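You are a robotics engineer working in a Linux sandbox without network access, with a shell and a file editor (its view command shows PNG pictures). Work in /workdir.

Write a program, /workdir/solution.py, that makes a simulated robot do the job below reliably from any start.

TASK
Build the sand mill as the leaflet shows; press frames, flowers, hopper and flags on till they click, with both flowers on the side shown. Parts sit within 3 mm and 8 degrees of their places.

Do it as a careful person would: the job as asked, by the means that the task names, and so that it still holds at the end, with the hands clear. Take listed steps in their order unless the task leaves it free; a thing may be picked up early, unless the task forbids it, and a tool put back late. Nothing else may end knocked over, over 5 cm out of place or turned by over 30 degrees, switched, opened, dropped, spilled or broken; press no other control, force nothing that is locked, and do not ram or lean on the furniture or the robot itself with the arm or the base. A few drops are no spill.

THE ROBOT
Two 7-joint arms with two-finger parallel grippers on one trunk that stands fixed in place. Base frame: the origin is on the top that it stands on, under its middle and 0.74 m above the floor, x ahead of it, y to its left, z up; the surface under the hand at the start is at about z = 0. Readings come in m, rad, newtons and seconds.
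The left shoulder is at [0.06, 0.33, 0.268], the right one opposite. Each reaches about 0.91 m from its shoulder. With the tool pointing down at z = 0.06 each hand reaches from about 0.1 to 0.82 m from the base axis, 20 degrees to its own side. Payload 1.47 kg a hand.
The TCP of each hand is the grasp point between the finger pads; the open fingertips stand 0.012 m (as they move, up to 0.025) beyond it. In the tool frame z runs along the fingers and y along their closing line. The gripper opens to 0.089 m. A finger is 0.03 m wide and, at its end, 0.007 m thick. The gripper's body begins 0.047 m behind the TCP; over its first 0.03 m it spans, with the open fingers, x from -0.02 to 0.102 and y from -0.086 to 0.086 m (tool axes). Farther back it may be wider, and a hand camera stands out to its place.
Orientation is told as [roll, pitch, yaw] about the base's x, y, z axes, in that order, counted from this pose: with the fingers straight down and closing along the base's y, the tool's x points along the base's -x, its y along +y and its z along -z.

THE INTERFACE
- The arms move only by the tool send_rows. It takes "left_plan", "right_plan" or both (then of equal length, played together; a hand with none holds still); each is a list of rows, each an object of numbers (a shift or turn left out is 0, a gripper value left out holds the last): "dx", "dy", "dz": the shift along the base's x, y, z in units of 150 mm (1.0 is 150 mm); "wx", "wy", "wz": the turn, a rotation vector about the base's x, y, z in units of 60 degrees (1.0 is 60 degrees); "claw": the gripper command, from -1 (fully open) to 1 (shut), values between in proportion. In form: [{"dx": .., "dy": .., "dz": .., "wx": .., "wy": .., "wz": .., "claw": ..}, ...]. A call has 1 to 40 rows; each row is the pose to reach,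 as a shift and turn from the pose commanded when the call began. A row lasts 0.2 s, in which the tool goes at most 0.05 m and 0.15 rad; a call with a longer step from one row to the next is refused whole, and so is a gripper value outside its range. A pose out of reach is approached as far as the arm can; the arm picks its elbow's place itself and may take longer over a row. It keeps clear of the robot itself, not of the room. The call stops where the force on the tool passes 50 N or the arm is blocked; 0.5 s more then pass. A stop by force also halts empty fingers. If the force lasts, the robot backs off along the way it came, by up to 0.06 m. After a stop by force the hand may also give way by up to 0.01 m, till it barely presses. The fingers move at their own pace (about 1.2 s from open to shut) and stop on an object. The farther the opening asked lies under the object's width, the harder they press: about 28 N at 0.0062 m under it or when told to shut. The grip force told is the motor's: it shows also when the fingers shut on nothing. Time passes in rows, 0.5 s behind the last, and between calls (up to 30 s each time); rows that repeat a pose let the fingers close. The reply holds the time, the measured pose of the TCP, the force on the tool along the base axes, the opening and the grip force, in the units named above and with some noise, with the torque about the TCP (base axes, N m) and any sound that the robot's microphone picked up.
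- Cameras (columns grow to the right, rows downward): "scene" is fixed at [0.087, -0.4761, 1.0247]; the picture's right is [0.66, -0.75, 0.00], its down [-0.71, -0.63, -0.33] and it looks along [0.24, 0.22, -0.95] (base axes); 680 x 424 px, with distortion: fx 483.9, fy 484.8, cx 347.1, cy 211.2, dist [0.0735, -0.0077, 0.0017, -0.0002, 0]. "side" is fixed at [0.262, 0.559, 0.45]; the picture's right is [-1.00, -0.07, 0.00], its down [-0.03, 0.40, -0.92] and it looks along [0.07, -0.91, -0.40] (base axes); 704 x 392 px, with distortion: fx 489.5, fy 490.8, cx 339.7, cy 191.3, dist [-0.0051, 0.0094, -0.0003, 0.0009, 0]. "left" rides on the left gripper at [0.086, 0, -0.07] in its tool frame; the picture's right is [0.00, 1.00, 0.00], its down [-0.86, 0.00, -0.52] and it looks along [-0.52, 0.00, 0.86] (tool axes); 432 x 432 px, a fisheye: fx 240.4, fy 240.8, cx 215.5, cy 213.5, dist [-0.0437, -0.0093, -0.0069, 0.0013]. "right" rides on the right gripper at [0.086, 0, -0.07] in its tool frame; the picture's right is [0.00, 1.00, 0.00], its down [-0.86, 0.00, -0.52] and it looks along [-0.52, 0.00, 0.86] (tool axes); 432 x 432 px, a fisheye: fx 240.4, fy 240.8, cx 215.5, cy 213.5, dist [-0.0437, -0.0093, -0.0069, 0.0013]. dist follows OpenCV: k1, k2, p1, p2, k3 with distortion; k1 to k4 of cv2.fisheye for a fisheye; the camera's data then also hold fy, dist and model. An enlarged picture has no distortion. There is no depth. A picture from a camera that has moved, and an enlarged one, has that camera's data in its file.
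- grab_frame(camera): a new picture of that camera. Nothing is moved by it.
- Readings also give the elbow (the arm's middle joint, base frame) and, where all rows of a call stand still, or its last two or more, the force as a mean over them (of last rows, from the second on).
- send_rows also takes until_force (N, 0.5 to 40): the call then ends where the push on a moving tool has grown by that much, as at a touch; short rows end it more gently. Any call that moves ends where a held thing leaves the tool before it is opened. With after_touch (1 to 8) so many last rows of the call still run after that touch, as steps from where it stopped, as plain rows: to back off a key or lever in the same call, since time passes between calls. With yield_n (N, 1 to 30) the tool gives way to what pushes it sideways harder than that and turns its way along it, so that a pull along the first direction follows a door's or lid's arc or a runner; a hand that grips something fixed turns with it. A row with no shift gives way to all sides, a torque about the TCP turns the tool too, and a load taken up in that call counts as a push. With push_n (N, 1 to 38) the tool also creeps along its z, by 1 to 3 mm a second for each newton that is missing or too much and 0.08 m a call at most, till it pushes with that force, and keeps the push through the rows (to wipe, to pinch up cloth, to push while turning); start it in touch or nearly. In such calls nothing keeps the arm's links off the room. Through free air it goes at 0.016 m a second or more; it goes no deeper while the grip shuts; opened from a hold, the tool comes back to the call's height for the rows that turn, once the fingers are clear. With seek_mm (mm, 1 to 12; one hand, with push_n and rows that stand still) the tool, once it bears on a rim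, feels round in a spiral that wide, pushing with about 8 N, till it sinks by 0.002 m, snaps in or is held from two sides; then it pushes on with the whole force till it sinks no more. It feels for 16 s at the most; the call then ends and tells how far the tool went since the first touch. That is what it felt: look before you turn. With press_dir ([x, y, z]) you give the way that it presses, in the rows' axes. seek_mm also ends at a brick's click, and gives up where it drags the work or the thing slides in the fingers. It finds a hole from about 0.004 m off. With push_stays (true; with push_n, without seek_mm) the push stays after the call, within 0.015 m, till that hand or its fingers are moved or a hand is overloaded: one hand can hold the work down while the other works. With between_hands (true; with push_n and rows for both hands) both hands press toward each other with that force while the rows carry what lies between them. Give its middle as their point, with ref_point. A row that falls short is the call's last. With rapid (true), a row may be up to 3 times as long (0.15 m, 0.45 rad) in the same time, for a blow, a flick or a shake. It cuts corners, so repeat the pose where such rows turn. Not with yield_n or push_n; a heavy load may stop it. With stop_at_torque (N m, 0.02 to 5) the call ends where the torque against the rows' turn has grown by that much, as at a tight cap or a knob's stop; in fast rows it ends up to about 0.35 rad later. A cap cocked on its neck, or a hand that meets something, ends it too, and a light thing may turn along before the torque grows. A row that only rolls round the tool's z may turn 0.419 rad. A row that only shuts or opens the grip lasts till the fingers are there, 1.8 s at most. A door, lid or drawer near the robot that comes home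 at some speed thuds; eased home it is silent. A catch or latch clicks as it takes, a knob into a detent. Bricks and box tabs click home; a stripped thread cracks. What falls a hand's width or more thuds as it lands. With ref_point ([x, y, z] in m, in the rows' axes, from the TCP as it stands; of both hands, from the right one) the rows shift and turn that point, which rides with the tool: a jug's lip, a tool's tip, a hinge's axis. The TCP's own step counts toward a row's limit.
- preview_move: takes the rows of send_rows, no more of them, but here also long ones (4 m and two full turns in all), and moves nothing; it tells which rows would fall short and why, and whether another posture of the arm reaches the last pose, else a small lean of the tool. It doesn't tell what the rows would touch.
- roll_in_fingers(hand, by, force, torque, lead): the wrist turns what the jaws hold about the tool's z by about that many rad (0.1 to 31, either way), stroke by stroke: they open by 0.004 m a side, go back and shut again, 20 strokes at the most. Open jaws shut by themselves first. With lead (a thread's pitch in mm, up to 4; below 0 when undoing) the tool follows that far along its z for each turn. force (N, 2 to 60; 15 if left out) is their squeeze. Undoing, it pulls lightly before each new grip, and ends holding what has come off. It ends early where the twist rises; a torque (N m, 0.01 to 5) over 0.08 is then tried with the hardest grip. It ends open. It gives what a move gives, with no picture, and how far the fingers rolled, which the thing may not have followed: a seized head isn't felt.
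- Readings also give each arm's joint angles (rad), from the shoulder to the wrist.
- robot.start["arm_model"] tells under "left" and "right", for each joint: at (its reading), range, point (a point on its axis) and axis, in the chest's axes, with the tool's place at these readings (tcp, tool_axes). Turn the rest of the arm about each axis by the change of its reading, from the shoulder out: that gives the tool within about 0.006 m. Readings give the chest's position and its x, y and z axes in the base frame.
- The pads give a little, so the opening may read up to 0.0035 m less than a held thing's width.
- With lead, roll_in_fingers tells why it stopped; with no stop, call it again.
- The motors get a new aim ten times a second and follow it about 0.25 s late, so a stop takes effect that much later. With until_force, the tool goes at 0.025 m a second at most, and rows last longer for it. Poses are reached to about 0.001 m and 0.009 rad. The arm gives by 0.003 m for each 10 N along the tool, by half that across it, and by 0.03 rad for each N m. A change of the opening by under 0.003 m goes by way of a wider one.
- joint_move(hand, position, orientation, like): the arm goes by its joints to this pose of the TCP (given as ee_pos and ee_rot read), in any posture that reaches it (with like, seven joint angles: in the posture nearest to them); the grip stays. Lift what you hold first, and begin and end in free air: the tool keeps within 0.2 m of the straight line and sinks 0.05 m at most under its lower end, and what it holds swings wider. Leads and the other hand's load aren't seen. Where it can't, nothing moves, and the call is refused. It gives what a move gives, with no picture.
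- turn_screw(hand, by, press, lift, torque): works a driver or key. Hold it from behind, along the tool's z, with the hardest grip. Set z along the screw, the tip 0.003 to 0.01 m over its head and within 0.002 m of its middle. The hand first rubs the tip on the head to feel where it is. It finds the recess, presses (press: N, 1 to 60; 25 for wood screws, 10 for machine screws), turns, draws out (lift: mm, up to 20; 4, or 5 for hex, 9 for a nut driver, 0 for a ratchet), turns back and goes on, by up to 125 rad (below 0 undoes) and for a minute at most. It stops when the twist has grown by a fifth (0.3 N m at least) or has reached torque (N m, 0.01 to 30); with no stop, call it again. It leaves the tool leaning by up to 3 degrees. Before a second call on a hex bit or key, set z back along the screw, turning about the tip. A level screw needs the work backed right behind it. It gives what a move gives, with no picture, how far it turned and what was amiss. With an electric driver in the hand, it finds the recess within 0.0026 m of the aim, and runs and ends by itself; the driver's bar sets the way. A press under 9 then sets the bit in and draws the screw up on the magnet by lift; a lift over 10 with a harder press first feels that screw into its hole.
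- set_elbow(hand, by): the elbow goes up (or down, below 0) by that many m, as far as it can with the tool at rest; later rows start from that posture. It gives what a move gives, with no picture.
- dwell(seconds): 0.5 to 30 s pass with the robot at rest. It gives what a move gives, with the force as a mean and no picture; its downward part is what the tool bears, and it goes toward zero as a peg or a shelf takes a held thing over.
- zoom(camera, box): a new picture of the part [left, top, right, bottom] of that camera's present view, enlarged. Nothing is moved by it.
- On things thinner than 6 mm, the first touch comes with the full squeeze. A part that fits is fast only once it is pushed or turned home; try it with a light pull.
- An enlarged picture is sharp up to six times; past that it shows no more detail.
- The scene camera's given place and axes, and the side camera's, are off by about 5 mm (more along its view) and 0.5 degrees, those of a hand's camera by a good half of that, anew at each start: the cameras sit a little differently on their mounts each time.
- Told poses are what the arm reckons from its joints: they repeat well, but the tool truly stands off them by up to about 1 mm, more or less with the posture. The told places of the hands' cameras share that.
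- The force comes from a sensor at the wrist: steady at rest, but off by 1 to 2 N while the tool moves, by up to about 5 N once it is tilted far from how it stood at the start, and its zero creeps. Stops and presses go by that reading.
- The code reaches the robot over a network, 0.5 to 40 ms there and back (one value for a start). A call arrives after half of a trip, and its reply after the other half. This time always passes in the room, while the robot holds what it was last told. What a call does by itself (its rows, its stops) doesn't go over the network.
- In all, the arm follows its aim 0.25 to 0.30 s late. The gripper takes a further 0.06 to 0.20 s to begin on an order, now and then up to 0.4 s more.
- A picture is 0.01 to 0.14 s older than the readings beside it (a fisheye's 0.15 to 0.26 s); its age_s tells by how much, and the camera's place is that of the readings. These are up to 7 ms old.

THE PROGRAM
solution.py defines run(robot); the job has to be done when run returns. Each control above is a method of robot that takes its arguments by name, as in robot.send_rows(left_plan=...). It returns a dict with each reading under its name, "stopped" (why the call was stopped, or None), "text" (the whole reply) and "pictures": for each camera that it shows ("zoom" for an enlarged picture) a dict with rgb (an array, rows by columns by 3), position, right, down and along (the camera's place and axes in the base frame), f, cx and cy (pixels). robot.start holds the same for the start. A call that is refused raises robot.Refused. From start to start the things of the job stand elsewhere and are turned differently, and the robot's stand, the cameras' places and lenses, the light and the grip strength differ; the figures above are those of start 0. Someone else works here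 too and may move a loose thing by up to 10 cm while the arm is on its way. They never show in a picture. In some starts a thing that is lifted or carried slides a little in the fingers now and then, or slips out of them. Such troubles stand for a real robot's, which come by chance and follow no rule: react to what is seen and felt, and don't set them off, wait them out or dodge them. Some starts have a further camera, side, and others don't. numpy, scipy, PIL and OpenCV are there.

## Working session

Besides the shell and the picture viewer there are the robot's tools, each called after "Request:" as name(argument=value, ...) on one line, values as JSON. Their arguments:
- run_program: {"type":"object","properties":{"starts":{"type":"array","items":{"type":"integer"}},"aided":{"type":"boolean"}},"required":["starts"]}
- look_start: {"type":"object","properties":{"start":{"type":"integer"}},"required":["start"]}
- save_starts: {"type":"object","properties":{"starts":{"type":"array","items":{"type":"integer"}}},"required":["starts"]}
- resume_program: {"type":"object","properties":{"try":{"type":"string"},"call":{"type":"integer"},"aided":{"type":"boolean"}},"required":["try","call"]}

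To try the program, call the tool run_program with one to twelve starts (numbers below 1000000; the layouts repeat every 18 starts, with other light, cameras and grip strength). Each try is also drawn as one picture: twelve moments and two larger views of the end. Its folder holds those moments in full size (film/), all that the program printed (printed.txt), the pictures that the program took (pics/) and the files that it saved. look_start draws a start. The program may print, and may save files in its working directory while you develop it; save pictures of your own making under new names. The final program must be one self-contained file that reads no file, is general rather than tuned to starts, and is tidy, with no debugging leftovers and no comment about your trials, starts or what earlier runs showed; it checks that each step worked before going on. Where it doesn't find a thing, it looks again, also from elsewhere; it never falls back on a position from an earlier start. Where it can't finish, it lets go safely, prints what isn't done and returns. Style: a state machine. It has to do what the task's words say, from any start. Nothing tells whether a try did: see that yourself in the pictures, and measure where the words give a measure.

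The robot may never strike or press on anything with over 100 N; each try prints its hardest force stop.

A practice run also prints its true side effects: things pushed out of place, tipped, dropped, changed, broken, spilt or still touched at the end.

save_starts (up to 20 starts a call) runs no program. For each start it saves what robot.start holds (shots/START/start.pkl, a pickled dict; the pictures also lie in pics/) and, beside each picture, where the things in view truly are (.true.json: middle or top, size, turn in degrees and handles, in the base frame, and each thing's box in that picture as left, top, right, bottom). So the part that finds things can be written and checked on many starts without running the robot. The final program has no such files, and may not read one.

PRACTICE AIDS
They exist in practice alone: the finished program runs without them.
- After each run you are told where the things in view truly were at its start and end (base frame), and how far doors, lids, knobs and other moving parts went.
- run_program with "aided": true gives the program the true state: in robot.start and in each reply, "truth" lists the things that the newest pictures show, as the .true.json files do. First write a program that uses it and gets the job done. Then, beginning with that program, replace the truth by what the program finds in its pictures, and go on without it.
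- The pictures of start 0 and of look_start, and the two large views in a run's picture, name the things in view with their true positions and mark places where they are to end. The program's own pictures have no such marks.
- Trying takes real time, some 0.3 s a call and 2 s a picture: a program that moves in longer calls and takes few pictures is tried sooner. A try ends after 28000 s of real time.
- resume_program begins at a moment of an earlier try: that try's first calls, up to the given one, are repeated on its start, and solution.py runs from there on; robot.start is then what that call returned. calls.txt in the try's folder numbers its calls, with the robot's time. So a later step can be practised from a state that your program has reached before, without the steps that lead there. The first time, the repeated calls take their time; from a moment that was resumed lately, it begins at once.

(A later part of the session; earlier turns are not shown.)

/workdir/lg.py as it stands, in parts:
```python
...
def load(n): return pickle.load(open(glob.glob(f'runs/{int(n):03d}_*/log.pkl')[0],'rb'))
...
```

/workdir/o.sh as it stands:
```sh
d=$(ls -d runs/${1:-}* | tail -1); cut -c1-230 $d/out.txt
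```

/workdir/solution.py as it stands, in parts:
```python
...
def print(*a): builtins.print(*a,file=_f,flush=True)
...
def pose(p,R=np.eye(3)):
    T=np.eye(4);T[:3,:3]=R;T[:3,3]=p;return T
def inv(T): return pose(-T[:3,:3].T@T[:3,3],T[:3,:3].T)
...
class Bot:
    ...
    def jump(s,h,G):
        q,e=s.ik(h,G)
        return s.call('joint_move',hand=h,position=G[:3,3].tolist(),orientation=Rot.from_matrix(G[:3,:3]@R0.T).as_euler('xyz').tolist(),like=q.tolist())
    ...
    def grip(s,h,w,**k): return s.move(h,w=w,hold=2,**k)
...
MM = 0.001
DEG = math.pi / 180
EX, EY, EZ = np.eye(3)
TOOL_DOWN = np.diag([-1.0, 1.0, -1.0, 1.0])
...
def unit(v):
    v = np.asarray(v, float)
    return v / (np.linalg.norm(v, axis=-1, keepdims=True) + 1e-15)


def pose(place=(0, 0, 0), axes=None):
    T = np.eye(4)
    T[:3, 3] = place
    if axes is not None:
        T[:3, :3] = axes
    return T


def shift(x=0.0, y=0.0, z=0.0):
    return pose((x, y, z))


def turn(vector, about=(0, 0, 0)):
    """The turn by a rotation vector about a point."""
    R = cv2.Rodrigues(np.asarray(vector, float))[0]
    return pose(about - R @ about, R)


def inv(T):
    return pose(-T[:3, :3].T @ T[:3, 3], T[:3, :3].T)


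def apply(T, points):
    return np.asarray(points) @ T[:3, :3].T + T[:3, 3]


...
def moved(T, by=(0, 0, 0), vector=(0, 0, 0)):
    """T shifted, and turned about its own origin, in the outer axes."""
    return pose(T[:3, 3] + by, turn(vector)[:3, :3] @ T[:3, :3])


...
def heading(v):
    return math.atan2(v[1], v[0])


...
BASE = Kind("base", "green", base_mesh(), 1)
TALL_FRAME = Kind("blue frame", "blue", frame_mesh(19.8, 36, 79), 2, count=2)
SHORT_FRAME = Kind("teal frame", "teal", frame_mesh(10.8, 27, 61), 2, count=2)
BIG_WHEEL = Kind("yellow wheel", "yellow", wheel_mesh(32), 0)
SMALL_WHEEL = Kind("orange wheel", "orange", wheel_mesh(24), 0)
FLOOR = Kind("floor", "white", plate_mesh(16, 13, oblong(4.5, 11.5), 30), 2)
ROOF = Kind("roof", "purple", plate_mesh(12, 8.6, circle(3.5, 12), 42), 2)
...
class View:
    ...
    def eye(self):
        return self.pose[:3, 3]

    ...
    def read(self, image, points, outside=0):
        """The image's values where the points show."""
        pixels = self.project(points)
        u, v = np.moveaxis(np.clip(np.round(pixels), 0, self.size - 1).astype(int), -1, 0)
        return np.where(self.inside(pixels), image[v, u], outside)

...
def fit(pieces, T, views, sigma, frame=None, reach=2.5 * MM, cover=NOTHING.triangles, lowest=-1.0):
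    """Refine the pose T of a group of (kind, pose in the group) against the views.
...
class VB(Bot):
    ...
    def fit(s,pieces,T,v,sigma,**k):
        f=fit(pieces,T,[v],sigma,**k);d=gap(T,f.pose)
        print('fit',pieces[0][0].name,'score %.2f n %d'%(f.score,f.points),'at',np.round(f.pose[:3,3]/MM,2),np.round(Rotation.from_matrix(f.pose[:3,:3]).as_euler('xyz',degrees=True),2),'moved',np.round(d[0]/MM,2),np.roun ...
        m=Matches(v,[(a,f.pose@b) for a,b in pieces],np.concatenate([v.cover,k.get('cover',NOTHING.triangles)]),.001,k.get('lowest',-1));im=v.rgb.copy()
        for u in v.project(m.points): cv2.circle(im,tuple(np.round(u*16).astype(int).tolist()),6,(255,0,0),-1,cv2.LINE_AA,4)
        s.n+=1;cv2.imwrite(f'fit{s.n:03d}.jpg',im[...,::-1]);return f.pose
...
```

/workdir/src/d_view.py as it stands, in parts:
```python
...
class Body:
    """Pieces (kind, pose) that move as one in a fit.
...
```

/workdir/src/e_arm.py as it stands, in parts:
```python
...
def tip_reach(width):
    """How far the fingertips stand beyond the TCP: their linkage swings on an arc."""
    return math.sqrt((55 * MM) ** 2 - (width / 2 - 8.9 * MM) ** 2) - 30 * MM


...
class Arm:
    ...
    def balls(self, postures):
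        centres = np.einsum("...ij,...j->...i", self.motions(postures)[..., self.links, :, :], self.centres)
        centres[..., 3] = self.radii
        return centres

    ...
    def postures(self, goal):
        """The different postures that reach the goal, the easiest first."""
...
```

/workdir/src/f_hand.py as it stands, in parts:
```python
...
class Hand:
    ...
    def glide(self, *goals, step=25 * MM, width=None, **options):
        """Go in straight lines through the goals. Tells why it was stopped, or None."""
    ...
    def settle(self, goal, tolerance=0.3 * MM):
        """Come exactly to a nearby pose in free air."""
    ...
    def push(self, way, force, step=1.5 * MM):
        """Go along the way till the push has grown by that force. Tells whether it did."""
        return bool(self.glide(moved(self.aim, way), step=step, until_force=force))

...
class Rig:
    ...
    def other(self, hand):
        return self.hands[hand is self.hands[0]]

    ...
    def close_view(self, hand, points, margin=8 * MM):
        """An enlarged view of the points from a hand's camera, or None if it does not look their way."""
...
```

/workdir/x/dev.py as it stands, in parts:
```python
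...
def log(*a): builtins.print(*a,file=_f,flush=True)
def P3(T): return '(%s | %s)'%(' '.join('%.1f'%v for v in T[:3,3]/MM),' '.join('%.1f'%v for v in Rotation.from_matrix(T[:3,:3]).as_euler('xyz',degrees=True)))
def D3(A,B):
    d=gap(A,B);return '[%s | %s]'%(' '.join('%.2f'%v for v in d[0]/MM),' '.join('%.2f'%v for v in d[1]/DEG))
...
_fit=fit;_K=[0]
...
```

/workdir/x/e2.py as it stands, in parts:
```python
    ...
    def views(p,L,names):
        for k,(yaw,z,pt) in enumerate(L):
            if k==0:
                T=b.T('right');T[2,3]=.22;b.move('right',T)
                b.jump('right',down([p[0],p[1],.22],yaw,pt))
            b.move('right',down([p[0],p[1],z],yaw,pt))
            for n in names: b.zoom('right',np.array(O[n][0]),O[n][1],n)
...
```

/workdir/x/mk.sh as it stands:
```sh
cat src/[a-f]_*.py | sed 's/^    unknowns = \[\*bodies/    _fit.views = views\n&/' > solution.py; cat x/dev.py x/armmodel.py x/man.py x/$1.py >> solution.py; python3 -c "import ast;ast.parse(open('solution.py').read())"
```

```bash
cd /workdir && cat > x/man.py <<'EOF'
I4=np.eye(4)
def at(x,y,z,yaw=0): return pose(np.array([x,y,z])*MM)@turn(EZ*yaw*DEG)
def down(p,yaw,pitch=0): return pose(p)@turn(EZ*yaw*DEG)@TOOL_DOWN@turn(EY*pitch*DEG)
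def up(T,d): return moved(T,[0,0,d*MM])
def go(h,T):
    Q=h.arm.postures(T);h.jump(Q[0],T)
def looking(h,target,az,el,dist):
    a=np.array([math.cos(az*DEG)*math.cos(el*DEG),math.sin(az*DEG)*math.cos(el*DEG),-math.sin(el*DEG)]);r=unit(np.cross(a,EZ))
    return pose(np.array(target)-a*dist,np.c_[r,np.cross(a,r),a])@inv(h.mount)
def park(h,B):
    go(h,looking(h,B[:3,3]+[0,0,.08],-90 if h.name=='left' else 90,35 if h.name=='left' else 55,.48 if h.name=='left' else .42))
def calibrate(rig,B):
    V=[]
    for h in rig.hands[::-1]:
        h.glide(up(h.aim,30))
        park(rig.other(h),B)
        for az,d in((180,.24),(90,.34),(-90,.24),(20 if h.name=='left' else -10,.34)):
            go(h,looking(h,B[:3,3],az,59,d));V.append(rig.close_view(h,apply(B,BASE.skin)))
    b=Body([(BASE,B)],(3,3,.1,.02,.02,2));fit([b],V,cameras=[h.camera for h in rig.hands],reach=4*MM)
    fit([b],V,cameras=[],reach=1*MM)
    for h in rig.hands: log('CAM',h.name,P3(h.camera.error),h.camera.error.tolist())
    for a,c in zip(V,_fit.views): log('  view',D3(a.pose,c.pose))
    return b.pose
def seats(B):
    W=turn(EY*90*DEG)
    return dict(blue0=(TALL_FRAME,B@at(-30,0,16,90)),blue1=(TALL_FRAME,B@at(30,0,16,90)),big=(BIG_WHEEL,B@at(0,0,55.6)@W),floor=(FLOOR,B@at(0,0,96)),
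      teal0=(SHORT_FRAME,B@at(-30,0,108,90)),teal1=(SHORT_FRAME,B@at(30,0,108,90)),small=(SMALL_WHEEL,B@at(0,0,138.8)@W),roof=(ROOF,B@at(0,0,170)))
def pick(rig,h,kind,P,grasp,w,sigma=(3,3,.2,.1,.1,3),others=(),lift=120,hover=150):
    """grasp: function of the part pose -> tool pose"""
    G=grasp(P);go(h,up(G,hover));h.glide(G@shift(z=-.055),width=w)
    b=Body([(kind,P)],sigma);fit([b],[rig.close_view(h,apply(P,kind.skin))],others);P=b.pose;G=grasp(P)
    h.glide(G@shift(z=-.02),G,step=.012);h.settle(G);h.grip(0);H=inv(h.pose)@P;log('  H',P3(H))
    h.glide(up(G,25),step=.006);h.glide(up(G,lift));return H
def align(rig,h,kind,H,goal,mill,back,axis=EZ,hover=90,n=2,sig=(1.5,.5,1.5,.4,1.5,.4)):
    go(h,moved(goal,axis*hover*MM)@inv(H));h.glide(moved(goal,axis*(back+3)*MM)@inv(H))
    for it in range(n):
        P=h.pose@H;pts=np.r_[apply(P,kind.skin),apply(goal,kind.skin)]
        V=[rig.close_view(h,pts,.035),rig.close_view(rig.other(h),pts,.035)]
        if V[1] is None: V=V[:1]
        else: V[1].sigma=(1.5,1.5,1.5,.2,.2,.2)
        a=Body([(kind,P)],sig,frame=h.pose);m=Body(mill,(1.5,1.5,.3,.03,.03,1),frame=pose(goal[:3,3]));rel=inv(m.pose)@goal
        fit([a,m],V,reach=2*MM);H=inv(h.pose)@a.pose;mill[:]=m.pieces;goal=m.pose@rel;log('  H',P3(H),'other view',D3(V[-1].pose,_fit.views[-1].pose))
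        h.settle(moved(goal,axis*back*MM)@inv(H))
    return H,goal
def depth(h,H,goal): log('  AT',P3(inv(goal)@h.pose@H))
def check(rig,h,kind,goal,mill):
    pts=apply(goal,kind.skin);V=[v for v in [rig.close_view(h,pts,.03),rig.close_view(rig.other(h),pts,.03)] if v];V[-1].sigma=(1.5,1.5,1.5,.2,.2,.2)
    a=Body([(kind,goal)],(2,2,2,3,3,3));m=Body(mill,(1.5,1.5,.3,.03,.03,1),frame=pose(goal[:3,3]));rel=inv(m.pose)@goal
    fit([a,m],V);mill[:]=m.pieces;log('  CHECK',kind.name,P3(inv(m.pose@rel)@a.pose));mill.append((kind,a.pose))
def dump(mill): log('MILL=['+','.join(f'({[k for k,v in globals().items() if v is kind][0]},np.array({T.round(5).tolist()}))' for kind,T in mill)+']')
def yawof(v): return heading(v)/DEG
EOF
cat > x/e4.py <<'EOF'
def run(robot):
    rig=Rig(robot);L,R=rig.hands
    B=calibrate(rig,at(315,-55,0,-87));mill=[(BASE,B)]
    def frame(key,y,top):
        kind=seats(B)[key][0]
        H=pick(rig,L,kind,at(395,y,17),lambda P:down(P[:3,3]+[0,0,top*MM],180+yawof(P[:3,0])),.028,sigma=(2,2,.5,.7,.7,1),lift=150)
        H,goal=align(rig,L,kind,H,seats(mill[0][1])[key][1],mill,13,hover=110)
        L.push(-EZ*.017,3,step=.001);depth(L,H,goal)
        L.push(-EZ*.010,20,step=.001);depth(L,H,goal)
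        L.glide(goal@inv(H));L.grip(.028);L.glide(up(L.aim,50));check(rig,L,kind,goal,mill);L.glide(up(L.aim,60))
    def wheel(key,P,r):
        kind=seats(B)[key][0]
        H=pick(rig,L,kind,P@turn(EX*-90*DEG)@shift(z=-.0055),lambda P:down(P[:3,3]+[0,0,tip_reach(2*r)-.6*r],yawof(P[:3,2])+180),2*r+.016,sigma=(3,3,.5,.3,.3,3),lift=220)
        goal=seats(mill[0][1])[key][1];goal=goal@turn(EZ*heading(inv(goal)[:3,:3]@EZ))@turn(-EZ*heading(inv(H)[:3,:3]@-EZ))
        H,goal=align(rig,L,kind,H,goal,mill,r/MM+25,hover=130,sig=(1,1,1.5,.01,1,1))
        L.push(-EZ*(r+.028),2,step=.002);depth(L,H,goal)
        L.grip(2*r+.016);L.glide(up(L.aim,80));check(rig,L,kind,goal,mill);L.glide(up(L.aim,60))
    def plate(key,P,dyaw):
        kind=seats(B)[key][0];park(L,B)
        H=pick(rig,R,kind,P,lambda P:down(P[:3,3]+[0,0,tip_reach(.058)+.002],yawof(P[:3,0])+dyaw),.076,lift=240)
        H,goal=align(rig,R,kind,H,seats(mill[0][1])[key][1],mill,11,hover=70,sig=(1.5,.5,.7,.3,.7,.3))
        R.push(-EZ*.015,3,step=.001);depth(R,H,goal)
        R.push(-EZ*.006,10,step=.001);depth(R,H,goal)
        R.glide(goal@inv(H));R.grip(.076);R.glide(up(R.aim,60));check(rig,R,kind,goal,mill);R.grip(.088);park(R,B)
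    frame('blue0',240,73);frame('blue1',140,73);wheel('big',at(291,95,31.5,-175),.032);plate('floor',at(184,-161,0,-100),0);dump(mill)
    frame('teal0',190,55);frame('teal1',90,55);wheel('small',at(215,213,23.5,-160),.024);plate('roof',at(357,-218,0,-6),180);dump(mill)
EOF
sh x/mk.sh e4; python3 - <<'EOF'
import pickle
exec(open('/workdir/solution.py').read())
class Rb: start=pickle.load(open('/workdir/shots/11/start.pkl','rb'))
rig=Rig(Rb);B=at(315,-55,0,-87)
for h in rig.hands:
    for az,el,d,z in [(-90 if h.name=='left' else 90,35 if h.name=='left' else 55,.48 if h.name=='left' else .42,.08),(180,59,.24,0),(90,59,.34,0),(-90,59,.24,0),(20 if h.name=='left' else -10,59,.34,0)]:
        T=looking(h,B[:3,3]+[0,0,z],az,el,d);Q=h.arm.postures(T);b=h.arm.balls(Q[0]);print(h.name,P3(T@TOOL_DOWN),np.round(Q[0],2),(b[:,1]-b[:,3]).min())
EOF
```

```text
left (314.9 273.9 264.3 | -0.5 86.1 89.5) [-0.7  -0.14 -0.    2.61  0.94  1.93 -2.61] 0.20909424803033005
left (416.9 -54.9 96.4 | -0.1 62.1 -0.1) [ 0.56  1.26  0.    0.66  0.59  2.15 -2.51] -0.10090288138146403Traceback (most recent call last):
  File "<stdin>", line 7, in <module>
IndexError: list index out of range
```

```bash
cd /workdir && sed -i 's/r=unit(np.cross(a,EZ))/r=unit(np.cross(EZ,a))/' x/man.py && sh x/mk.sh e4; cat > x/t4.py <<'EOF'
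import pickle
exec(open('/workdir/solution.py').read())
class Rb: start=pickle.load(open('/workdir/shots/11/start.pkl','rb'))
rig=Rig(Rb);B=at(315,-55,0,-87)
for h in rig.hands:
    for az,el,d,z in [(-90 if h.name=='left' else 90,35 if h.name=='left' else 55,.48 if h.name=='left' else .42,.08),(180,59,.24,0),(90,59,.34,0),(-90,59,.24,0),(20 if h.name=='left' else -10,59,.34,0)]:
        T=looking(h,B[:3,3]+[0,0,z],az,el,d);Q=h.arm.postures(T);b=h.arm.balls(Q[0]);print(h.name,P3(T@TOOL_DOWN),np.round(Q[0],2),(b[:,1]-b[:,3]).min())
EOF
python3 x/t4.py
```

```text
left (315.1 230.7 326.0 | 0.0 -23.9 -90.0) [ 0.01 -0.78  0.    2.46  0.42  1.47  1.54] 0.19002699204688922
left (352.3 -55.1 135.2 | -0.0 0.1 180.0) [ 0.92  0.16  0.    2.13 -0.    0.85  0.92] -0.10110183278943877
left (314.9 -143.8 220.9 | -0.0 0.1 90.0) [ 1.08  0.23  0.    1.77  0.    1.13 -0.49] -0.18931889457326528
left (315.1 -17.7 135.2 | -0.0 0.1 -90.0) [ 0.94  0.    0.    2.32 -0.    0.82  2.51] -0.06436032919567443
left (231.5 -85.2 220.9 | -0.0 0.1 20.0) [ 1.18 -0.06  0.    2.13  0.    1.07 -1.62] -0.1311156129625306
right (315.5 -204.8 360.3 | -0.1 -3.9 90.1) [ 0.4  -0.67 -0.    2.25  0.06  1.54  1.97] -0.4969790037935457
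right (352.2 -54.5 135.8 | -0.1 0.1 -179.9) [ 0.76 -0.09 -0.    2.43 -0.    0.8   0.76] -0.4127105808447142
right (315.5 -143.7 221.5 | -0.1 0.1 90.1) [ 0.63 -0.53 -0.    2.55 -0.    1.12  2.2 ] -0.4947342187143489
right (314.5 -17.8 135.8 | -0.1 0.1 -89.9) [ 0.89 -0.09 -0.    2.43  0.    0.8  -0.69] -0.4037247609530698
right (227.6 -40.1 221.5 | -0.1 0.1 -9.9) [ 1.05 -0.45 -0.    2.49  0.    1.1  -1.92] -0.4864566518305303
```

```bash
cd /workdir && python3 - <<'EOF'
s=open('x/man.py').read()
s=s.replace("-90 if h.name=='left' else 90,35 if h.name=='left' else 55,.48 if h.name=='left' else .42","-90 if h.name=='left' else 105,35 if h.name=='left' else 42,.5")
s=s.replace("((180,.24),(90,.34),(-90,.24),(20 if h.name=='left' else -10,.34))","((180,.24),(90*h.arm.mirror,.34),(-90*h.arm.mirror,.24),(-15*h.arm.mirror,.34))")
open('x/man.py','w').write(s)
EOF
sh x/mk.sh e4
```

```text
(no output)
```

Request:
run_program(starts=[11], aided=true)

```text
start 11: the program crashed; ended at 157 s after 130 calls; force stops 0; side effects: none; picture: runs/007_start11/film.png
truly, at the start (base frame, m): green mill base middle [0.315, -0.055, 0.014], turned -87.0 degrees; white mill floor middle [0.184, -0.161, 0.008], turned -100.0 degrees; purple mill roof middle [0.357, -0.218, 0.008], turned -6.0 degrees; yellow mill wheel middle [0.291, 0.095, 0.031], turned -175.0 degrees; orange mill wheel middle [0.215, 0.213, 0.023], turned -160.0 degrees; red toy spade middle [0.39, -0.362, 0.053], turned -90.0 degrees; blue toy rake middle [0.39, -0.428, 0.048], turned -90.0 degrees; white sieve middle [0.436, -0.135, 0.014], turned -66.0 degrees; tall blue frame middle [0.395, 0.24, 0.055], turned -90.0 degrees; short teal frame middle [0.395, 0.19, 0.046], turned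 -90.0 degrees; tall blue frame middle [0.395, 0.14, 0.055], turned -90.0 degrees; short teal frame middle [0.395, 0.09, 0.046], turned -90.0 degrees; pink flower middle [0.31, -0.366, 0.03], turned -105.0 degrees; yellow flag middle [0.488, -0.081, 0.004], turned -30.0 degrees; pink flower middle [0.27, -0.428, 0.03], turned -90.0 degrees; yellow flag middle [0.3, -0.254, 0.004], turned 38.0 degrees
truly, at the end (base frame, m): green mill base middle [0.315, -0.055, 0.014], turned -87.0 degrees; white mill floor middle [0.184, -0.161, 0.008], turned -100.0 degrees; purple mill roof middle [0.357, -0.218, 0.008], turned -6.0 degrees; yellow mill wheel middle [0.315, -0.061, 0.056], turned -177.0 degrees; orange mill wheel middle [0.215, 0.213, 0.023], turned -160.0 degrees; red toy spade middle [0.39, -0.362, 0.053], turned -90.0 degrees; blue toy rake middle [0.39, -0.428, 0.048], turned -90.0 degrees; white sieve middle [0.436, -0.135, 0.014], turned -66.0 degrees; tall blue frame middle [0.314, -0.025, 0.055], turned -87.0 degrees; short teal frame middle [0.395, 0.19, 0.046], turned -90.0 degrees; tall blue frame middle [0.317, -0.085, 0.055], turned -86.0 degrees; short teal frame middle [0.395, 0.09, 0.046], turned -90.0 degrees; pink flower middle [0.31, -0.366, 0.03], turned -105.0 degrees; yellow flag middle [0.488, -0.081, 0.004], turned -30.0 degrees; pink flower middle [0.27, -0.428, 0.03], turned -90.0 degrees; yellow flag middle [0.3, -0.254, 0.004], turned 38.0 degrees
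Traceback (most recent call last):
  File "solution.py", line 955, in run
    frame('blue0',240,73);frame('blue1',140,73);wheel('big',at(291,95,31.5,-175),.032);plate('floor',at(184,-161,0,-100),0);dump(mill)
                                                                                       ~~~~~^^^^^^^^^^^^^^^^^^^^^^^^^^^^^^^
  File "solution.py", line 950, in plate
    H=pick(rig,R,kind,P,lambda P:down(P[:3,3]+[0,0,tip_reach(.058)+.002],yawof(P[:3,0])+dyaw),.076,lift=240)
  File "solution.py", line 909, in pick
    G=grasp(P);go(h,up(G,hover));h.glide(G@shift(z=-.055),width=w)
               ~~^^^^^^^^^^^^^^^
  File "solution.py", line 885, in go
    Q=h.arm.postures(T);h.jump(Q[0],T)
                        ~~~~~~^^^^^^^^
  File "solution.py", line 785, in jump
    raise Trouble(f"the {self.name} arm was stopped: {reply['stopped']}")
<run_path>.Trouble: the right arm was stopped: stopped (right hand): the arm was blocked (forearm on something outside); the commanded pose is now the measured one
```

```bash
cd /workdir; sh o.sh | grep -v "zoom" | head -90
```

```text
   #1 t=1.0 cpu 0.1 send_rows right  (302.7 -349.7 342.6 | 0.0 0.0 0.1) F[-0.3, -0.2, 0.0] M[0.03, -0.04, -0.01] w88.8/0
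   #2 t=6.0 cpu 0.0 joint_move left  (315.6 247.2 336.9 | 0.1 -24.1 -90.2) F[0.0, 0.0, 0.1] M[0.0, 0.01, -0.02] w88.8/0 q[-0.06, -0.78, -0.0, 2.42, 0.42, 1.52, 1.48] dq 0.00
   #3 t=9.1 cpu 0.0 joint_move right  (352.0 -54.7 135.5 | -0.2 0.2 -179.7) F[0.0, 0.1, -0.1] M[-0.02, 0.0, 0.0] w88.8/0 q[0.7, -0.1, 0.05, 2.44, 0.01, 0.8, 0.74] dq 0.05
   #6 t=12.4 cpu 0.0 joint_move right  (315.4 -143.8 221.9 | -0.3 0.0 90.2) F[-0.2, 0.1, 0.0] M[-0.02, -0.04, 0.0] w88.8/0 q[0.6, -0.53, 0.03, 2.55, 0.01, 1.12, 2.18] dq 0.03
   #9 t=17.4 cpu 0.0 joint_move right  (314.6 -17.6 136.0 | 0.1 0.0 -90.1) F[-0.1, -0.1, -0.1] M[0.02, -0.01, 0.0] w88.8/0 q[0.9, -0.09, -0.02, 2.43, -0.0, 0.8, -0.68] dq 0.02
   #12 t=20.5 cpu 0.0 joint_move right  (229.0 -32.6 221.8 | 0.0 -0.1 -14.9) F[-0.5, -0.1, 0.0] M[0.01, -0.08, 0.0] w88.8/0 q[1.06, -0.43, -0.0, 2.48, -0.0, 1.09, -1.83] dq 0.00
   #15 t=22.4 cpu 0.0 send_rows left  (315.1 247.1 367.7 | 0.1 -23.9 -90.2) F[0.0, 0.1, 0.0] M[-0.03, 0.02, -0.01] w88.8/0
   #16 t=26.5 cpu 0.0 joint_move right  (385.1 -314.3 373.3 | -0.2 -16.9 105.1) F[-0.8, -0.1, 0.3] M[0.02, -0.11, -0.06] w88.8/0 q[-0.14, -0.43, -0.02, 2.05, 0.26, 1.64, 1.16] dq 0.02
   #17 t=28.3 cpu 0.0 joint_move left  (351.8 -55.4 134.9 | -0.2 -0.2 179.9) F[-0.2, -0.3, -0.1] M[0.05, -0.02, 0.0] w88.8/0 q[0.88, 0.16, 0.04, 2.12, -0.01, 0.86, 0.92] dq 0.04
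   #20 t=31.8 cpu 0.0 joint_move left  (314.6 34.3 220.5 | 0.0 -0.2 -90.0) F[0.0, 0.0, 0.0] M[0.0, 0.0, 0.0] w88.8/0 q[0.8, -0.26, 0.06, 2.33, 0.02, 1.06, 2.42] dq 0.06
   #23 t=36.8 cpu 0.0 joint_move left  (315.3 -92.5 135.2 | 0.1 -0.2 89.9) F[-0.3, 0.3, -0.2] M[-0.04, -0.04, 0.0] w88.8/0 q[0.98, 0.19, 0.05, 2.08, -0.01, 0.87, -0.54] dq 0.05
   #26 t=39.9 cpu 0.0 joint_move left  (229.4 -78.0 221.1 | -0.1 0.1 15.0) F[-0.2, 0.1, 0.2] M[-0.02, -0.01, 0.01] w88.8/0 q[0.99, -0.09, 0.18, 2.15, 0.02, 1.07, -1.72] dq 0.19
  fit1 base score 0.69 n 7450 (315.0 -54.4 0.0 | -0.0 0.0 -86.8) moved [0.04 0.59 0.00 | 0.00 0.00 0.22] 1.2s
  fit2 base score 0.69 n 7450 (315.0 -54.4 -0.0 | -0.0 0.0 -86.8) moved [-0.01 0.00 -0.00 | 0.00 0.00 0.00] 0.5s
CAM left (-0.2 -0.8 -1.5 | -0.1 -0.0 -0.0) [[0.9999998936430782, 0.0001922041152495691, -0.00041925101098779736, -0.0001537180644820482], [-0.00019127584871769739, 0.9999975329653178, 0.0022130243621153777, -0.0008123306078243434]
CAM right (1.3 -1.2 5.4 | 0.1 -0.1 -0.2) [[0.9999916327931051, 0.003777276731508473, -0.00157051719926153, 0.0012851236871307165], [-0.003780414629541764, 0.999990854474379, -0.0019998582025276355, -0.0011732442549039772], [0.0015
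  view [0.11 -0.15 -0.02 | -0.02 -0.00 0.01]
  view [0.05 -0.36 -0.06 | -0.07 -0.01 -0.00]
  view [-0.03 -0.46 0.07 | -0.05 0.01 0.00]
  view [-0.02 -0.06 0.01 | -0.01 -0.02 -0.01]
  view [0.14 0.25 0.13 | 0.03 0.01 -0.02]
  view [0.01 0.18 -0.26 | 0.05 -0.00 -0.01]
  view [-0.04 0.44 0.10 | 0.05 0.00 0.00]
  view [-0.20 0.14 0.08 | 0.02 0.01 0.03]
   #29 t=45.7 cpu 1.9 joint_move left  (394.5 240.4 240.0 | 0.3 0.0 -180.0) F[-0.1, 0.1, 0.3] M[-0.02, -0.02, 0.0] w88.8/0 q[0.24, -0.43, 0.01, 2.42, 0.01, 1.15, 0.25] dq 0.02
   #30 t=47.0 cpu 0.0 send_rows left  (394.3 240.2 144.3 | 0.0 -0.2 179.9) F[-0.3, 0.4, -0.4] M[-0.05, -0.03, 0.0] w28.1/0
  fit3 blue frame score 0.75 n 234 (395.1 240.2 16.3 | 0.0 0.4 0.1) moved [0.06 0.22 -0.71 | 0.04 0.43 0.08] 0.1s
   #33 t=49.7 cpu 0.1 send_rows left  (394.7 240.4 88.5 | 0.0 -0.2 -180.0) F[-0.3, 0.2, 0.3] M[-0.02, -0.05, 0.01] w27.6/0
   #34 t=50.4 cpu 0.0 send_rows left  (395.7 239.8 89.7 | 0.0 -0.1 -180.0) F[-0.1, 0.0, 0.2] M[0.01, -0.03, -0.01] w28.1/0
   #35 t=51.1 cpu 0.0 send_rows left  (394.7 240.4 89.8 | 0.0 -0.1 -180.0) F[0.0, 0.1, 0.0] M[-0.01, 0.0, -0.01] w28.1/0
   #36 t=51.8 cpu 0.0 send_rows left  (395.1 240.3 88.7 | 0.3 0.4 -179.5) F[-0.3, -0.1, -0.1] M[0.01, -0.05, 0.01] w27.6/0
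   #37 t=53.4 cpu 0.0 send_rows left  (395.3 240.3 88.7 | 0.0 0.5 -179.8) F[-0.3, 0.2, 0.0] M[-0.01, -0.05, 0.0] w8.0/28
  H (-0.9 0.1 72.4 | -180.0 -0.9 0.1)
   #38 t=54.9 cpu 0.0 send_rows left  (395.3 239.8 114.1 | 0.1 0.6 -179.8) F[-0.1, 0.0, -0.2] M[0.01, 0.0, 0.0] w8.0/28
   #39 t=56.4 cpu 0.0 send_rows left  (394.6 240.1 239.4 | 0.0 0.5 -179.8) F[-0.6, 0.0, -0.2] M[0.02, -0.08, 0.01] w8.0/28
   #40 t=58.8 cpu 0.0 joint_move left  (313.5 -23.7 198.7 | 0.0 0.8 -176.8) F[-0.5, 0.2, -0.3] M[-0.03, -0.06, -0.01] w8.0/28 q[0.9, -0.09, 0.05, 2.23, -0.01, 0.99, 1.01] dq 0.06
   #41 t=60.9 cpu 0.0 send_rows left  (312.7 -24.1 105.1 | 0.0 0.8 -176.8) F[-0.1, -0.1, -0.2] M[0.02, -0.02, 0.01] w8.0/28
  fit4 blue frame score 0.69 n 413 (313.4 -23.7 31.9 | 0.2 -0.4 3.0) moved [0.55 0.45 -0.76 | 0.19 -0.54 -0.04] 0.3s
  fit4 base score 0.73 n 1240 (315.4 -54.9 -0.3 | -0.0 0.0 -86.8) moved [0.32 -0.45 -0.34 | 0.00 0.00 -0.05] 0.3s
  H (-0.4 -0.3 73.2 | -179.8 -0.4 0.2) other view [0.17 0.59 -1.07 | -0.19 0.07 0.12]
   #45 t=63.0 cpu 0.3 send_rows left  (314.0 -25.1 101.4 | 0.3 0.6 -176.5) F[0.0, 0.4, -0.5] M[-0.05, -0.02, -0.01] w8.0/28
   #46 t=63.7 cpu 0.0 send_rows left  (314.4 -25.1 101.5 | 0.0 0.2 -176.5) F[-0.3, 0.0, 0.0] M[0.0, -0.04, 0.01] w8.0/28
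   #47 t=64.4 cpu 0.0 send_rows left  (312.4 -25.0 102.3 | 0.2 0.6 -177.0) F[-0.3, -0.1, -0.1] M[0.02, -0.04, 0.0] w8.0/28
  fit5 blue frame score 0.66 n 407 (312.7 -24.9 29.1 | -0.0 -0.3 2.8) moved [0.04 0.04 0.00 | -0.07 -0.15 -0.05] 0.2s
  fit5 base score 0.71 n 1241 (315.4 -54.5 -0.6 | -0.0 0.0 -86.8) moved [0.07 0.32 -0.22 | 0.00 0.00 0.00] 0.2s
  H (-0.6 -0.4 73.4 | -179.9 -0.3 0.2) other view [-0.08 1.06 -1.58 | -0.17 0.02 0.13]
   #51 t=66.4 cpu 0.2 send_rows left  (314.2 -24.9 101.5 | 0.4 -0.1 -176.5) F[-0.1, 0.1, -0.4] M[0.0, -0.01, 0.0] w8.0/28
   #52 t=67.2 cpu 0.0 send_rows left  (314.1 -25.3 101.5 | 0.0 0.2 -176.5) F[-0.2, 0.0, -0.4] M[0.0, -0.01, 0.0] w8.0/28
   #53 t=67.9 cpu 0.0 send_rows left  (314.3 -23.6 102.0 | 0.2 0.6 -176.6) F[0.2, -0.2, -0.2] M[0.03, 0.03, -0.01] w8.0/28
   #54 t=71.2 cpu 0.0 send_rows left until_force=3 (314.5 -24.2 90.2 | 0.2 0.6 -176.5) F[0.0, 0.1, 0.7] M[-0.02, 0.0, 0.01] w8.0/28 stopped in row 14 (left hand): the force on the tool changed by as much as was asked; the commande
  AT (0.9 0.5 1.4 | -0.1 -0.3 0.1)
   #55 t=73.8 cpu 0.0 send_rows left until_force=20 (315.5 -25.7 88.7 | 0.2 0.5 -176.6) F[-4.0, 4.3, 18.1] M[0.2, 0.23, 0.01] w8.0/28 heard: snap
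  AT (1.7 -1.0 -0.1 | -0.1 -0.3 0.0)
   #56 t=74.5 cpu 0.0 send_rows left  (313.6 -24.6 88.8 | 0.1 0.4 -176.6) F[0.5, -0.1, 0.2] M[-0.07, -0.15, 0.01] w8.0/28
   #57 t=75.8 cpu 0.0 send_rows left  (313.6 -24.6 88.8 | 0.1 0.4 -177.0) F[0.1, 0.0, 0.1] M[0.01, 0.01, -0.01] w28.1/0
   #58 t=76.7 cpu 0.0 send_rows left  (313.9 -24.9 138.0 | 0.1 0.5 -177.0) F[-0.4, 0.2, 0.1] M[-0.01, -0.07, 0.01] w28.1/0
  fit6 blue frame score 0.69 n 555 (313.7 -24.6 15.4 | 0.0 -0.2 3.3) moved [-0.10 -0.04 -0.08 | 0.01 -0.16 0.17] 0.3s
  fit6 base score 0.71 n 1031 (314.9 -54.5 -0.6 | -0.0 0.0 -87.0) moved [-0.55 0.00 -0.09 | 0.01 -0.00 -0.16] 0.3s
  CHECK blue frame (0.4 -0.1 0.0 | -0.0 -0.2 0.3)
   #62 t=79.2 cpu 0.3 send_rows left  (313.6 -24.5 198.3 | 0.1 0.5 -177.1) F[-0.3, 0.1, -0.3] M[0.0, -0.05, 0.02] w28.1/0
   #63 t=80.5 cpu 0.0 joint_move left  (394.9 140.5 239.8 | 0.2 0.2 -180.0) F[-0.8, -0.2, -0.2] M[0.03, -0.09, 0.01] w28.1/0 q[0.51, -0.3, 0.01, 2.31, 0.0, 1.12, 0.51] dq 0.01
   #64 t=81.8 cpu 0.0 send_rows left  (395.0 139.8 145.2 | -0.1 0.0 180.0) F[0.0, -0.3, 0.4] M[0.05, 0.01, 0.0] w28.1/0
  fit7 blue frame score 0.77 n 234 (395.0 140.2 16.4 | 0.1 0.4 0.0) moved [-0.02 0.23 -0.61 | 0.05 0.40 0.03] 0.0s
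   #67 t=84.5 cpu 0.1 send_rows left  (394.8 139.9 89.1 | -0.1 0.0 180.0) F[-0.2, 0.1, 0.1] M[-0.01, -0.04, 0.02] w28.1/0
   #68 t=85.2 cpu 0.0 send_rows left  (395.5 140.8 90.2 | 0.0 0.1 180.0) F[-0.4, -0.2, 0.1] M[0.04, -0.06, 0.01] w28.1/0
   #69 t=85.9 cpu 0.0 send_rows left  (395.0 140.1 88.9 | 0.0 0.1 179.9) F[-0.2, 0.1, 0.1] M[-0.01, -0.02, 0.0] w28.1/0
   #70 t=86.6 cpu 0.0 send_rows left  (395.1 140.2 89.0 | 0.0 0.1 180.0) F[-0.1, 0.0, 0.3] M[0.0, 0.0, 0.01] w28.1/0
   #71 t=88.2 cpu 0.0 send_rows left  (394.9 140.1 90.3 | 0.0 0.1 -179.5) F[-0.3, -0.4, 0.2] M[0.04, -0.08, 0.01] w8.0/28
  H (0.0 -0.1 73.9 | -179.9 -0.5 0.5)
   #72 t=89.7 cpu 0.0 send_rows left  (394.9 139.9 114.8 | 0.0 0.1 -179.5) F[-0.2, 0.1, -0.2] M[-0.01, -0.02, -0.01] w8.0/28
   #73 t=91.4 cpu 0.0 send_rows left  (394.7 139.7 239.6 | 0.0 0.1 -179.5) F[0.1, -0.1, -0.5] M[0.02, 0.01, 0.01] w8.0/28
   #74 t=93.5 cpu 0.0 joint_move left  (316.2 -83.8 198.9 | 0.0 0.3 -176.4) F[-0.2, 0.0, -0.1] M[0.0, -0.04, 0.02] w8.0/28 q[0.88, 0.08, 0.14, 2.03, -0.02, 1.03, 1.09] dq 0.14
   #75 t=95.6 cpu 0.0 send_rows left  (315.8 -85.4 105.1 | 0.0 0.3 -176.5) F[-0.2, -0.2, -0.1] M[0.03, -0.04, 0.01] w8.0/28
  fit8 blue frame score 0.67 n 400 (316.5 -84.7 30.2 | 0.2 -0.3 3.1) moved [0.30 0.52 -0.99 | 0.13 -0.50 0.05] 0.3s
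  fit8 base score 0.72 n 1794 (315.1 -54.7 -0.6 | -0.0 0.0 -87.0) moved [0.26 -0.19 0.06 | -0.01 0.00 0.03] 0.3s
  H (0.1 -0.5 75.0 | -179.8 0.0 0.4) other view [0.21 0.67 -2.03 | -0.16 0.10 0.09]
   #79 t=97.8 cpu 0.4 send_rows left  (316.6 -84.2 103.9 | 0.0 0.3 -176.4) F[0.1, -0.1, 0.0] M[0.04, 0.03, 0.01] w8.0/28
   #80 t=98.5 cpu 0.0 send_rows left  (317.0 -85.7 102.8 | 0.4 0.0 -177.0) F[-0.2, 0.1, 0.0] M[-0.02, -0.02, 0.01] w8.0/28
   #81 t=99.2 cpu 0.0 send_rows left  (316.4 -85.1 103.8 | 0.1 -0.4 -176.4) F[-0.2, 0.1, 0.0] M[-0.02, -0.02, 0.01] w8.0/28
  fit9 blue frame score 0.68 n 399 (315.7 -84.6 28.7 | 0.1 0.4 3.1) moved [-0.31 0.07 -0.09 | 0.02 0.02 -0.12] 0.3s
  fit9 base score 0.73 n 1762 (315.0 -54.6 -0.6 | -0.0 -0.0 -87.0) moved [-0.10 0.09 0.02 | -0.01 0.00 0.00] 0.3s
  H (-0.2 -0.6 75.0 | -179.8 0.0 0.5) other view [0.16 0.77 -2.15 | -0.14 0.11 0.09]
   #85 t=101.3 cpu 0.3 send_rows left  (316.8 -84.3 103.5 | 0.4 0.0 -176.4) F[-0.1, 0.2, 0.0] M[-0.02, -0.02, 0.02] w8.0/28
   #86 t=102.0 cpu 0.0 send_rows left  (317.0 -85.5 103.7 | 0.0 0.3 -176.5) F[-0.3, 0.3, 0.1] M[-0.03, -0.04, 0.02] w8.0/28
   #87 t=102.8 cpu 0.0 send_rows left  (317.5 -84.6 103.5 | 0.1 -0.4 -176.5) F[-0.3, 0.0, 0.1] M[0.01, -0.03, 0.01] w8.0/28
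   #88 t=106.1 cpu 0.0 send_rows left until_force=3 (317.2 -84.8 91.6 | 0.1 -0.4 -176.5) F[-0.1, 0.0, 1.2] M[0.0, 0.0, 0.01] w8.0/28 stopped in row 14 (left hand): the force on the tool changed by as much as was asked; the command
  AT (-0.1 0.3 1.2 | 0.1 0.4 -0.0)
   #89 t=108.6 cpu 0.0 send_rows left until_force=20 (318.0 -86.7 90.4 | 0.1 -0.1 -176.4) F[-3.6, 3.9, 17.0] M[0.25, -0.05, 0.04] w8.0/28 heard: snap
  AT (0.9 -1.7 -0.0 | 0.1 0.1 0.0)
   #90 t=109.4 cpu 0.0 send_rows left  (316.6 -84.2 90.4 | 0.2 -0.0 -176.4) F[0.3, -0.3, 1.4] M[-0.02, -0.11, -0.02] w8.0/28
```

```bash
cd /workdir && sh o.sh | grep -v "zoom" | tail -n +91 | sed 's/ M\[[^]]*\]//' | cut -c1-200; grep -h "stopped in" runs/007*/out.txt | head -1 | cut -c150-
```

```text
   #91 t=110.7 cpu 0.0 send_rows left  (316.6 -84.2 90.3 | 0.2 -0.0 -176.4) F[-0.2, 0.0, 0.3] w28.1/0
   #92 t=111.8 cpu 0.0 send_rows left  (316.6 -85.3 140.3 | 0.2 0.1 -176.4) F[-0.1, -0.2, 0.3] w28.1/0
  fit10 blue frame score 0.68 n 544 (316.8 -84.3 15.4 | 0.1 -0.1 3.6) moved [0.14 0.31 -0.07 | 0.10 -0.06 0.51] 0.3s
  fit10 base score 0.70 n 1535 (314.7 -54.6 -0.6 | -0.0 -0.0 -86.8) moved [-0.30 0.06 -0.03 | -0.01 -0.00 0.16] 0.3s
  CHECK blue frame (0.4 0.2 -0.0 | 0.1 -0.1 0.4)
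   #96 t=114.3 cpu 0.3 send_rows left  (316.5 -84.6 201.0 | 0.3 0.1 -176.4) F[-0.2, -0.1, 0.3] w28.1/0
   #97 t=117.1 cpu 0.0 joint_move left  (290.6 100.8 182.5 | -0.1 0.1 94.9) F[-0.3, 0.0, 0.7] w28.1/0 q[0.77, -0.45, 0.01, 2.61, 0.0, 0.98, -0.71] dq 0.01
   #98 t=118.4 cpu 0.0 send_rows left  (290.3 100.4 87.5 | 0.2 -0.1 94.9) F[-0.5, 0.0, 0.4] w80.0/0
  fit11 yellow wheel score 0.81 n 310 (290.1 100.4 30.7 | -90.2 0.0 -175.0) moved [-0.44 -0.06 -0.78 | 0.19 0.01 -0.04] 0.1s
   #101 t=121.0 cpu 0.1 send_rows left  (290.0 100.0 31.6 | 0.1 -0.1 94.9) F[-0.2, 0.0, 0.3] w80.0/0
   #102 t=121.8 cpu 0.0 send_rows left  (289.9 100.2 31.8 | 0.1 0.0 94.9) F[0.0, 0.0, 0.2] w80.0/0
   #103 t=122.5 cpu 0.0 send_rows left  (290.5 101.2 30.9 | -0.3 0.2 94.9) F[0.1, -0.2, 0.4] w80.0/0
   #104 t=123.2 cpu 0.0 send_rows left  (290.1 100.1 32.2 | 0.1 0.0 95.4) F[-0.2, -0.4, 0.2] w80.0/0
   #105 t=125.3 cpu 0.0 send_rows left  (290.2 100.0 32.3 | 0.0 -0.1 95.4) F[-0.8, 0.4, 3.0] w60.5/27
  H (-0.4 0.1 1.6 | 89.9 -0.0 90.4)
   #106 t=126.8 cpu 0.0 send_rows left  (289.8 100.4 56.4 | 0.1 -0.1 95.4) F[0.0, 0.0, 0.2] w60.5/27
   #107 t=128.9 cpu 0.0 send_rows left  (289.9 100.4 251.8 | 0.1 -0.1 95.4) F[-0.3, -0.4, 0.0] w60.5/28
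   #108 t=130.2 cpu 0.0 joint_move left  (314.6 -55.4 186.0 | 0.0 0.0 93.6) F[-0.5, 0.3, -0.1] w60.5/28 q[0.97, 0.02, 0.02, 2.14, 0.0, 0.98, -0.52] dq 0.02
   #109 t=131.4 cpu 0.0 send_rows left  (315.0 -55.2 116.9 | 0.0 0.0 93.7) F[-0.2, -0.2, 0.2] w60.5/28
  fit12 yellow wheel score 0.62 n 500 (315.0 -55.3 115.1 | -89.5 0.0 -176.2) moved [0.07 -0.48 -0.25 | -0.54 -0.03 0.53] 0.3s
  fit12 base score 0.63 n 1591 (315.2 -55.1 -0.6 | -0.0 -0.0 -87.0) moved [0.48 -0.48 -0.04 | 0.00 -0.00 -0.19] 0.3s
  H (0.4 -0.0 1.9 | 90.5 -0.0 89.9) other view [-0.23 0.74 -2.01 | -0.20 0.04 0.05]
   #113 t=133.5 cpu 0.4 send_rows left  (314.6 -54.9 113.2 | -0.2 -0.4 92.9) F[-0.1, -0.3, 0.2] w60.5/28
   #114 t=134.3 cpu 0.0 send_rows left  (316.3 -54.6 114.1 | 0.5 -0.3 92.9) F[-0.3, -0.1, 0.1] w60.5/28
   #115 t=135.0 cpu 0.0 send_rows left  (314.6 -55.3 113.8 | -0.2 -0.4 92.9) F[-0.2, -0.1, 0.1] w60.5/27
  fit13 yellow wheel score 0.64 n 483 (314.7 -55.6 112.0 | -90.0 0.2 -177.0) moved [0.04 0.01 0.18 | 0.03 0.00 0.02] 0.3s
  fit13 base score 0.63 n 1626 (315.1 -55.1 -0.7 | -0.0 -0.0 -87.0) moved [-0.10 -0.06 -0.05 | -0.00 -0.00 0.02] 0.3s
  H (0.4 -0.1 1.8 | 90.4 -0.0 89.9) other view [-0.33 0.81 -2.22 | -0.20 0.03 0.06]
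   #119 t=137.2 cpu 0.4 send_rows left  (315.4 -54.2 113.8 | -0.2 -0.4 92.9) F[-0.1, -0.3, -0.1] w60.5/28
   #120 t=137.9 cpu 0.0 send_rows left  (314.5 -54.8 113.8 | 0.2 -0.7 92.9) F[-0.3, -0.3, 0.0] w60.5/28
   #121 t=138.6 cpu 0.0 send_rows left  (314.6 -54.9 113.6 | -0.2 -0.4 92.9) F[-0.4, -0.3, 0.2] w60.5/28
   #122 t=145.2 cpu 0.0 send_rows left until_force=2 (315.2 -55.4 57.0 | -0.3 -0.4 93.0) F[0.3, -0.2, 1.2] w60.5/27 stopped in row 30 (left hand): the force on the tool changed by as much as was asked
  AT (-0.2 -0.3 0.6 | 0.0 -0.1 0.3)
   #123 t=146.8 cpu 0.0 send_rows left  (315.1 -55.4 56.9 | -0.3 -0.4 92.9) F[-0.2, -0.1, 0.6] w79.6/0
   #124 t=148.1 cpu 0.0 send_rows left  (315.3 -55.3 137.4 | -0.3 -0.3 92.9) F[-0.5, -0.5, 0.4] w79.6/0
  fit14 yellow wheel score 0.77 n 422 (314.6 -55.7 55.5 | -90.1 -0.2 -176.8) moved [-0.47 -0.57 0.56 | 0.12 0.18 0.17] 0.4s
  fit14 base score 0.66 n 1917 (314.7 -55.2 -0.6 | 0.0 -0.0 -86.9) moved [-0.45 -0.07 0.10 | 0.01 -0.00 0.11] 0.4s
  CHECK yellow wheel (0.1 -0.5 0.5 | -0.1 -0.1 -0.2)
   #128 t=150.7 cpu 0.4 send_rows left  (315.0 -54.7 197.1 | -0.3 -0.3 92.9) F[-0.1, -0.5, 0.3] w79.6/0
   #129 t=153.7 cpu 0.0 joint_move left  (315.1 247.5 337.6 | 0.1 -24.1 -89.9) F[-0.3, -0.2, 1.0] w79.6/0 q[-0.05, -0.78, -0.01, 2.42, 0.42, 1.52, 1.49] dq 0.01
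   #130 t=156.6 cpu 0.0 joint_move right  (240.7 -173.6 230.6 | -3.6 -2.0 -142.1) F[-0.1, 0.0, -0.2] w88.8/0 q[0.58, -0.82, 0.06, 2.69, 0.11, 1.31, -0.07] dq 0.39 the right forearm leant on something,
 (left hand): the force on the tool changed by as much as was asked; the commanded pose now lies on the row's line, as far along as the tool got
```

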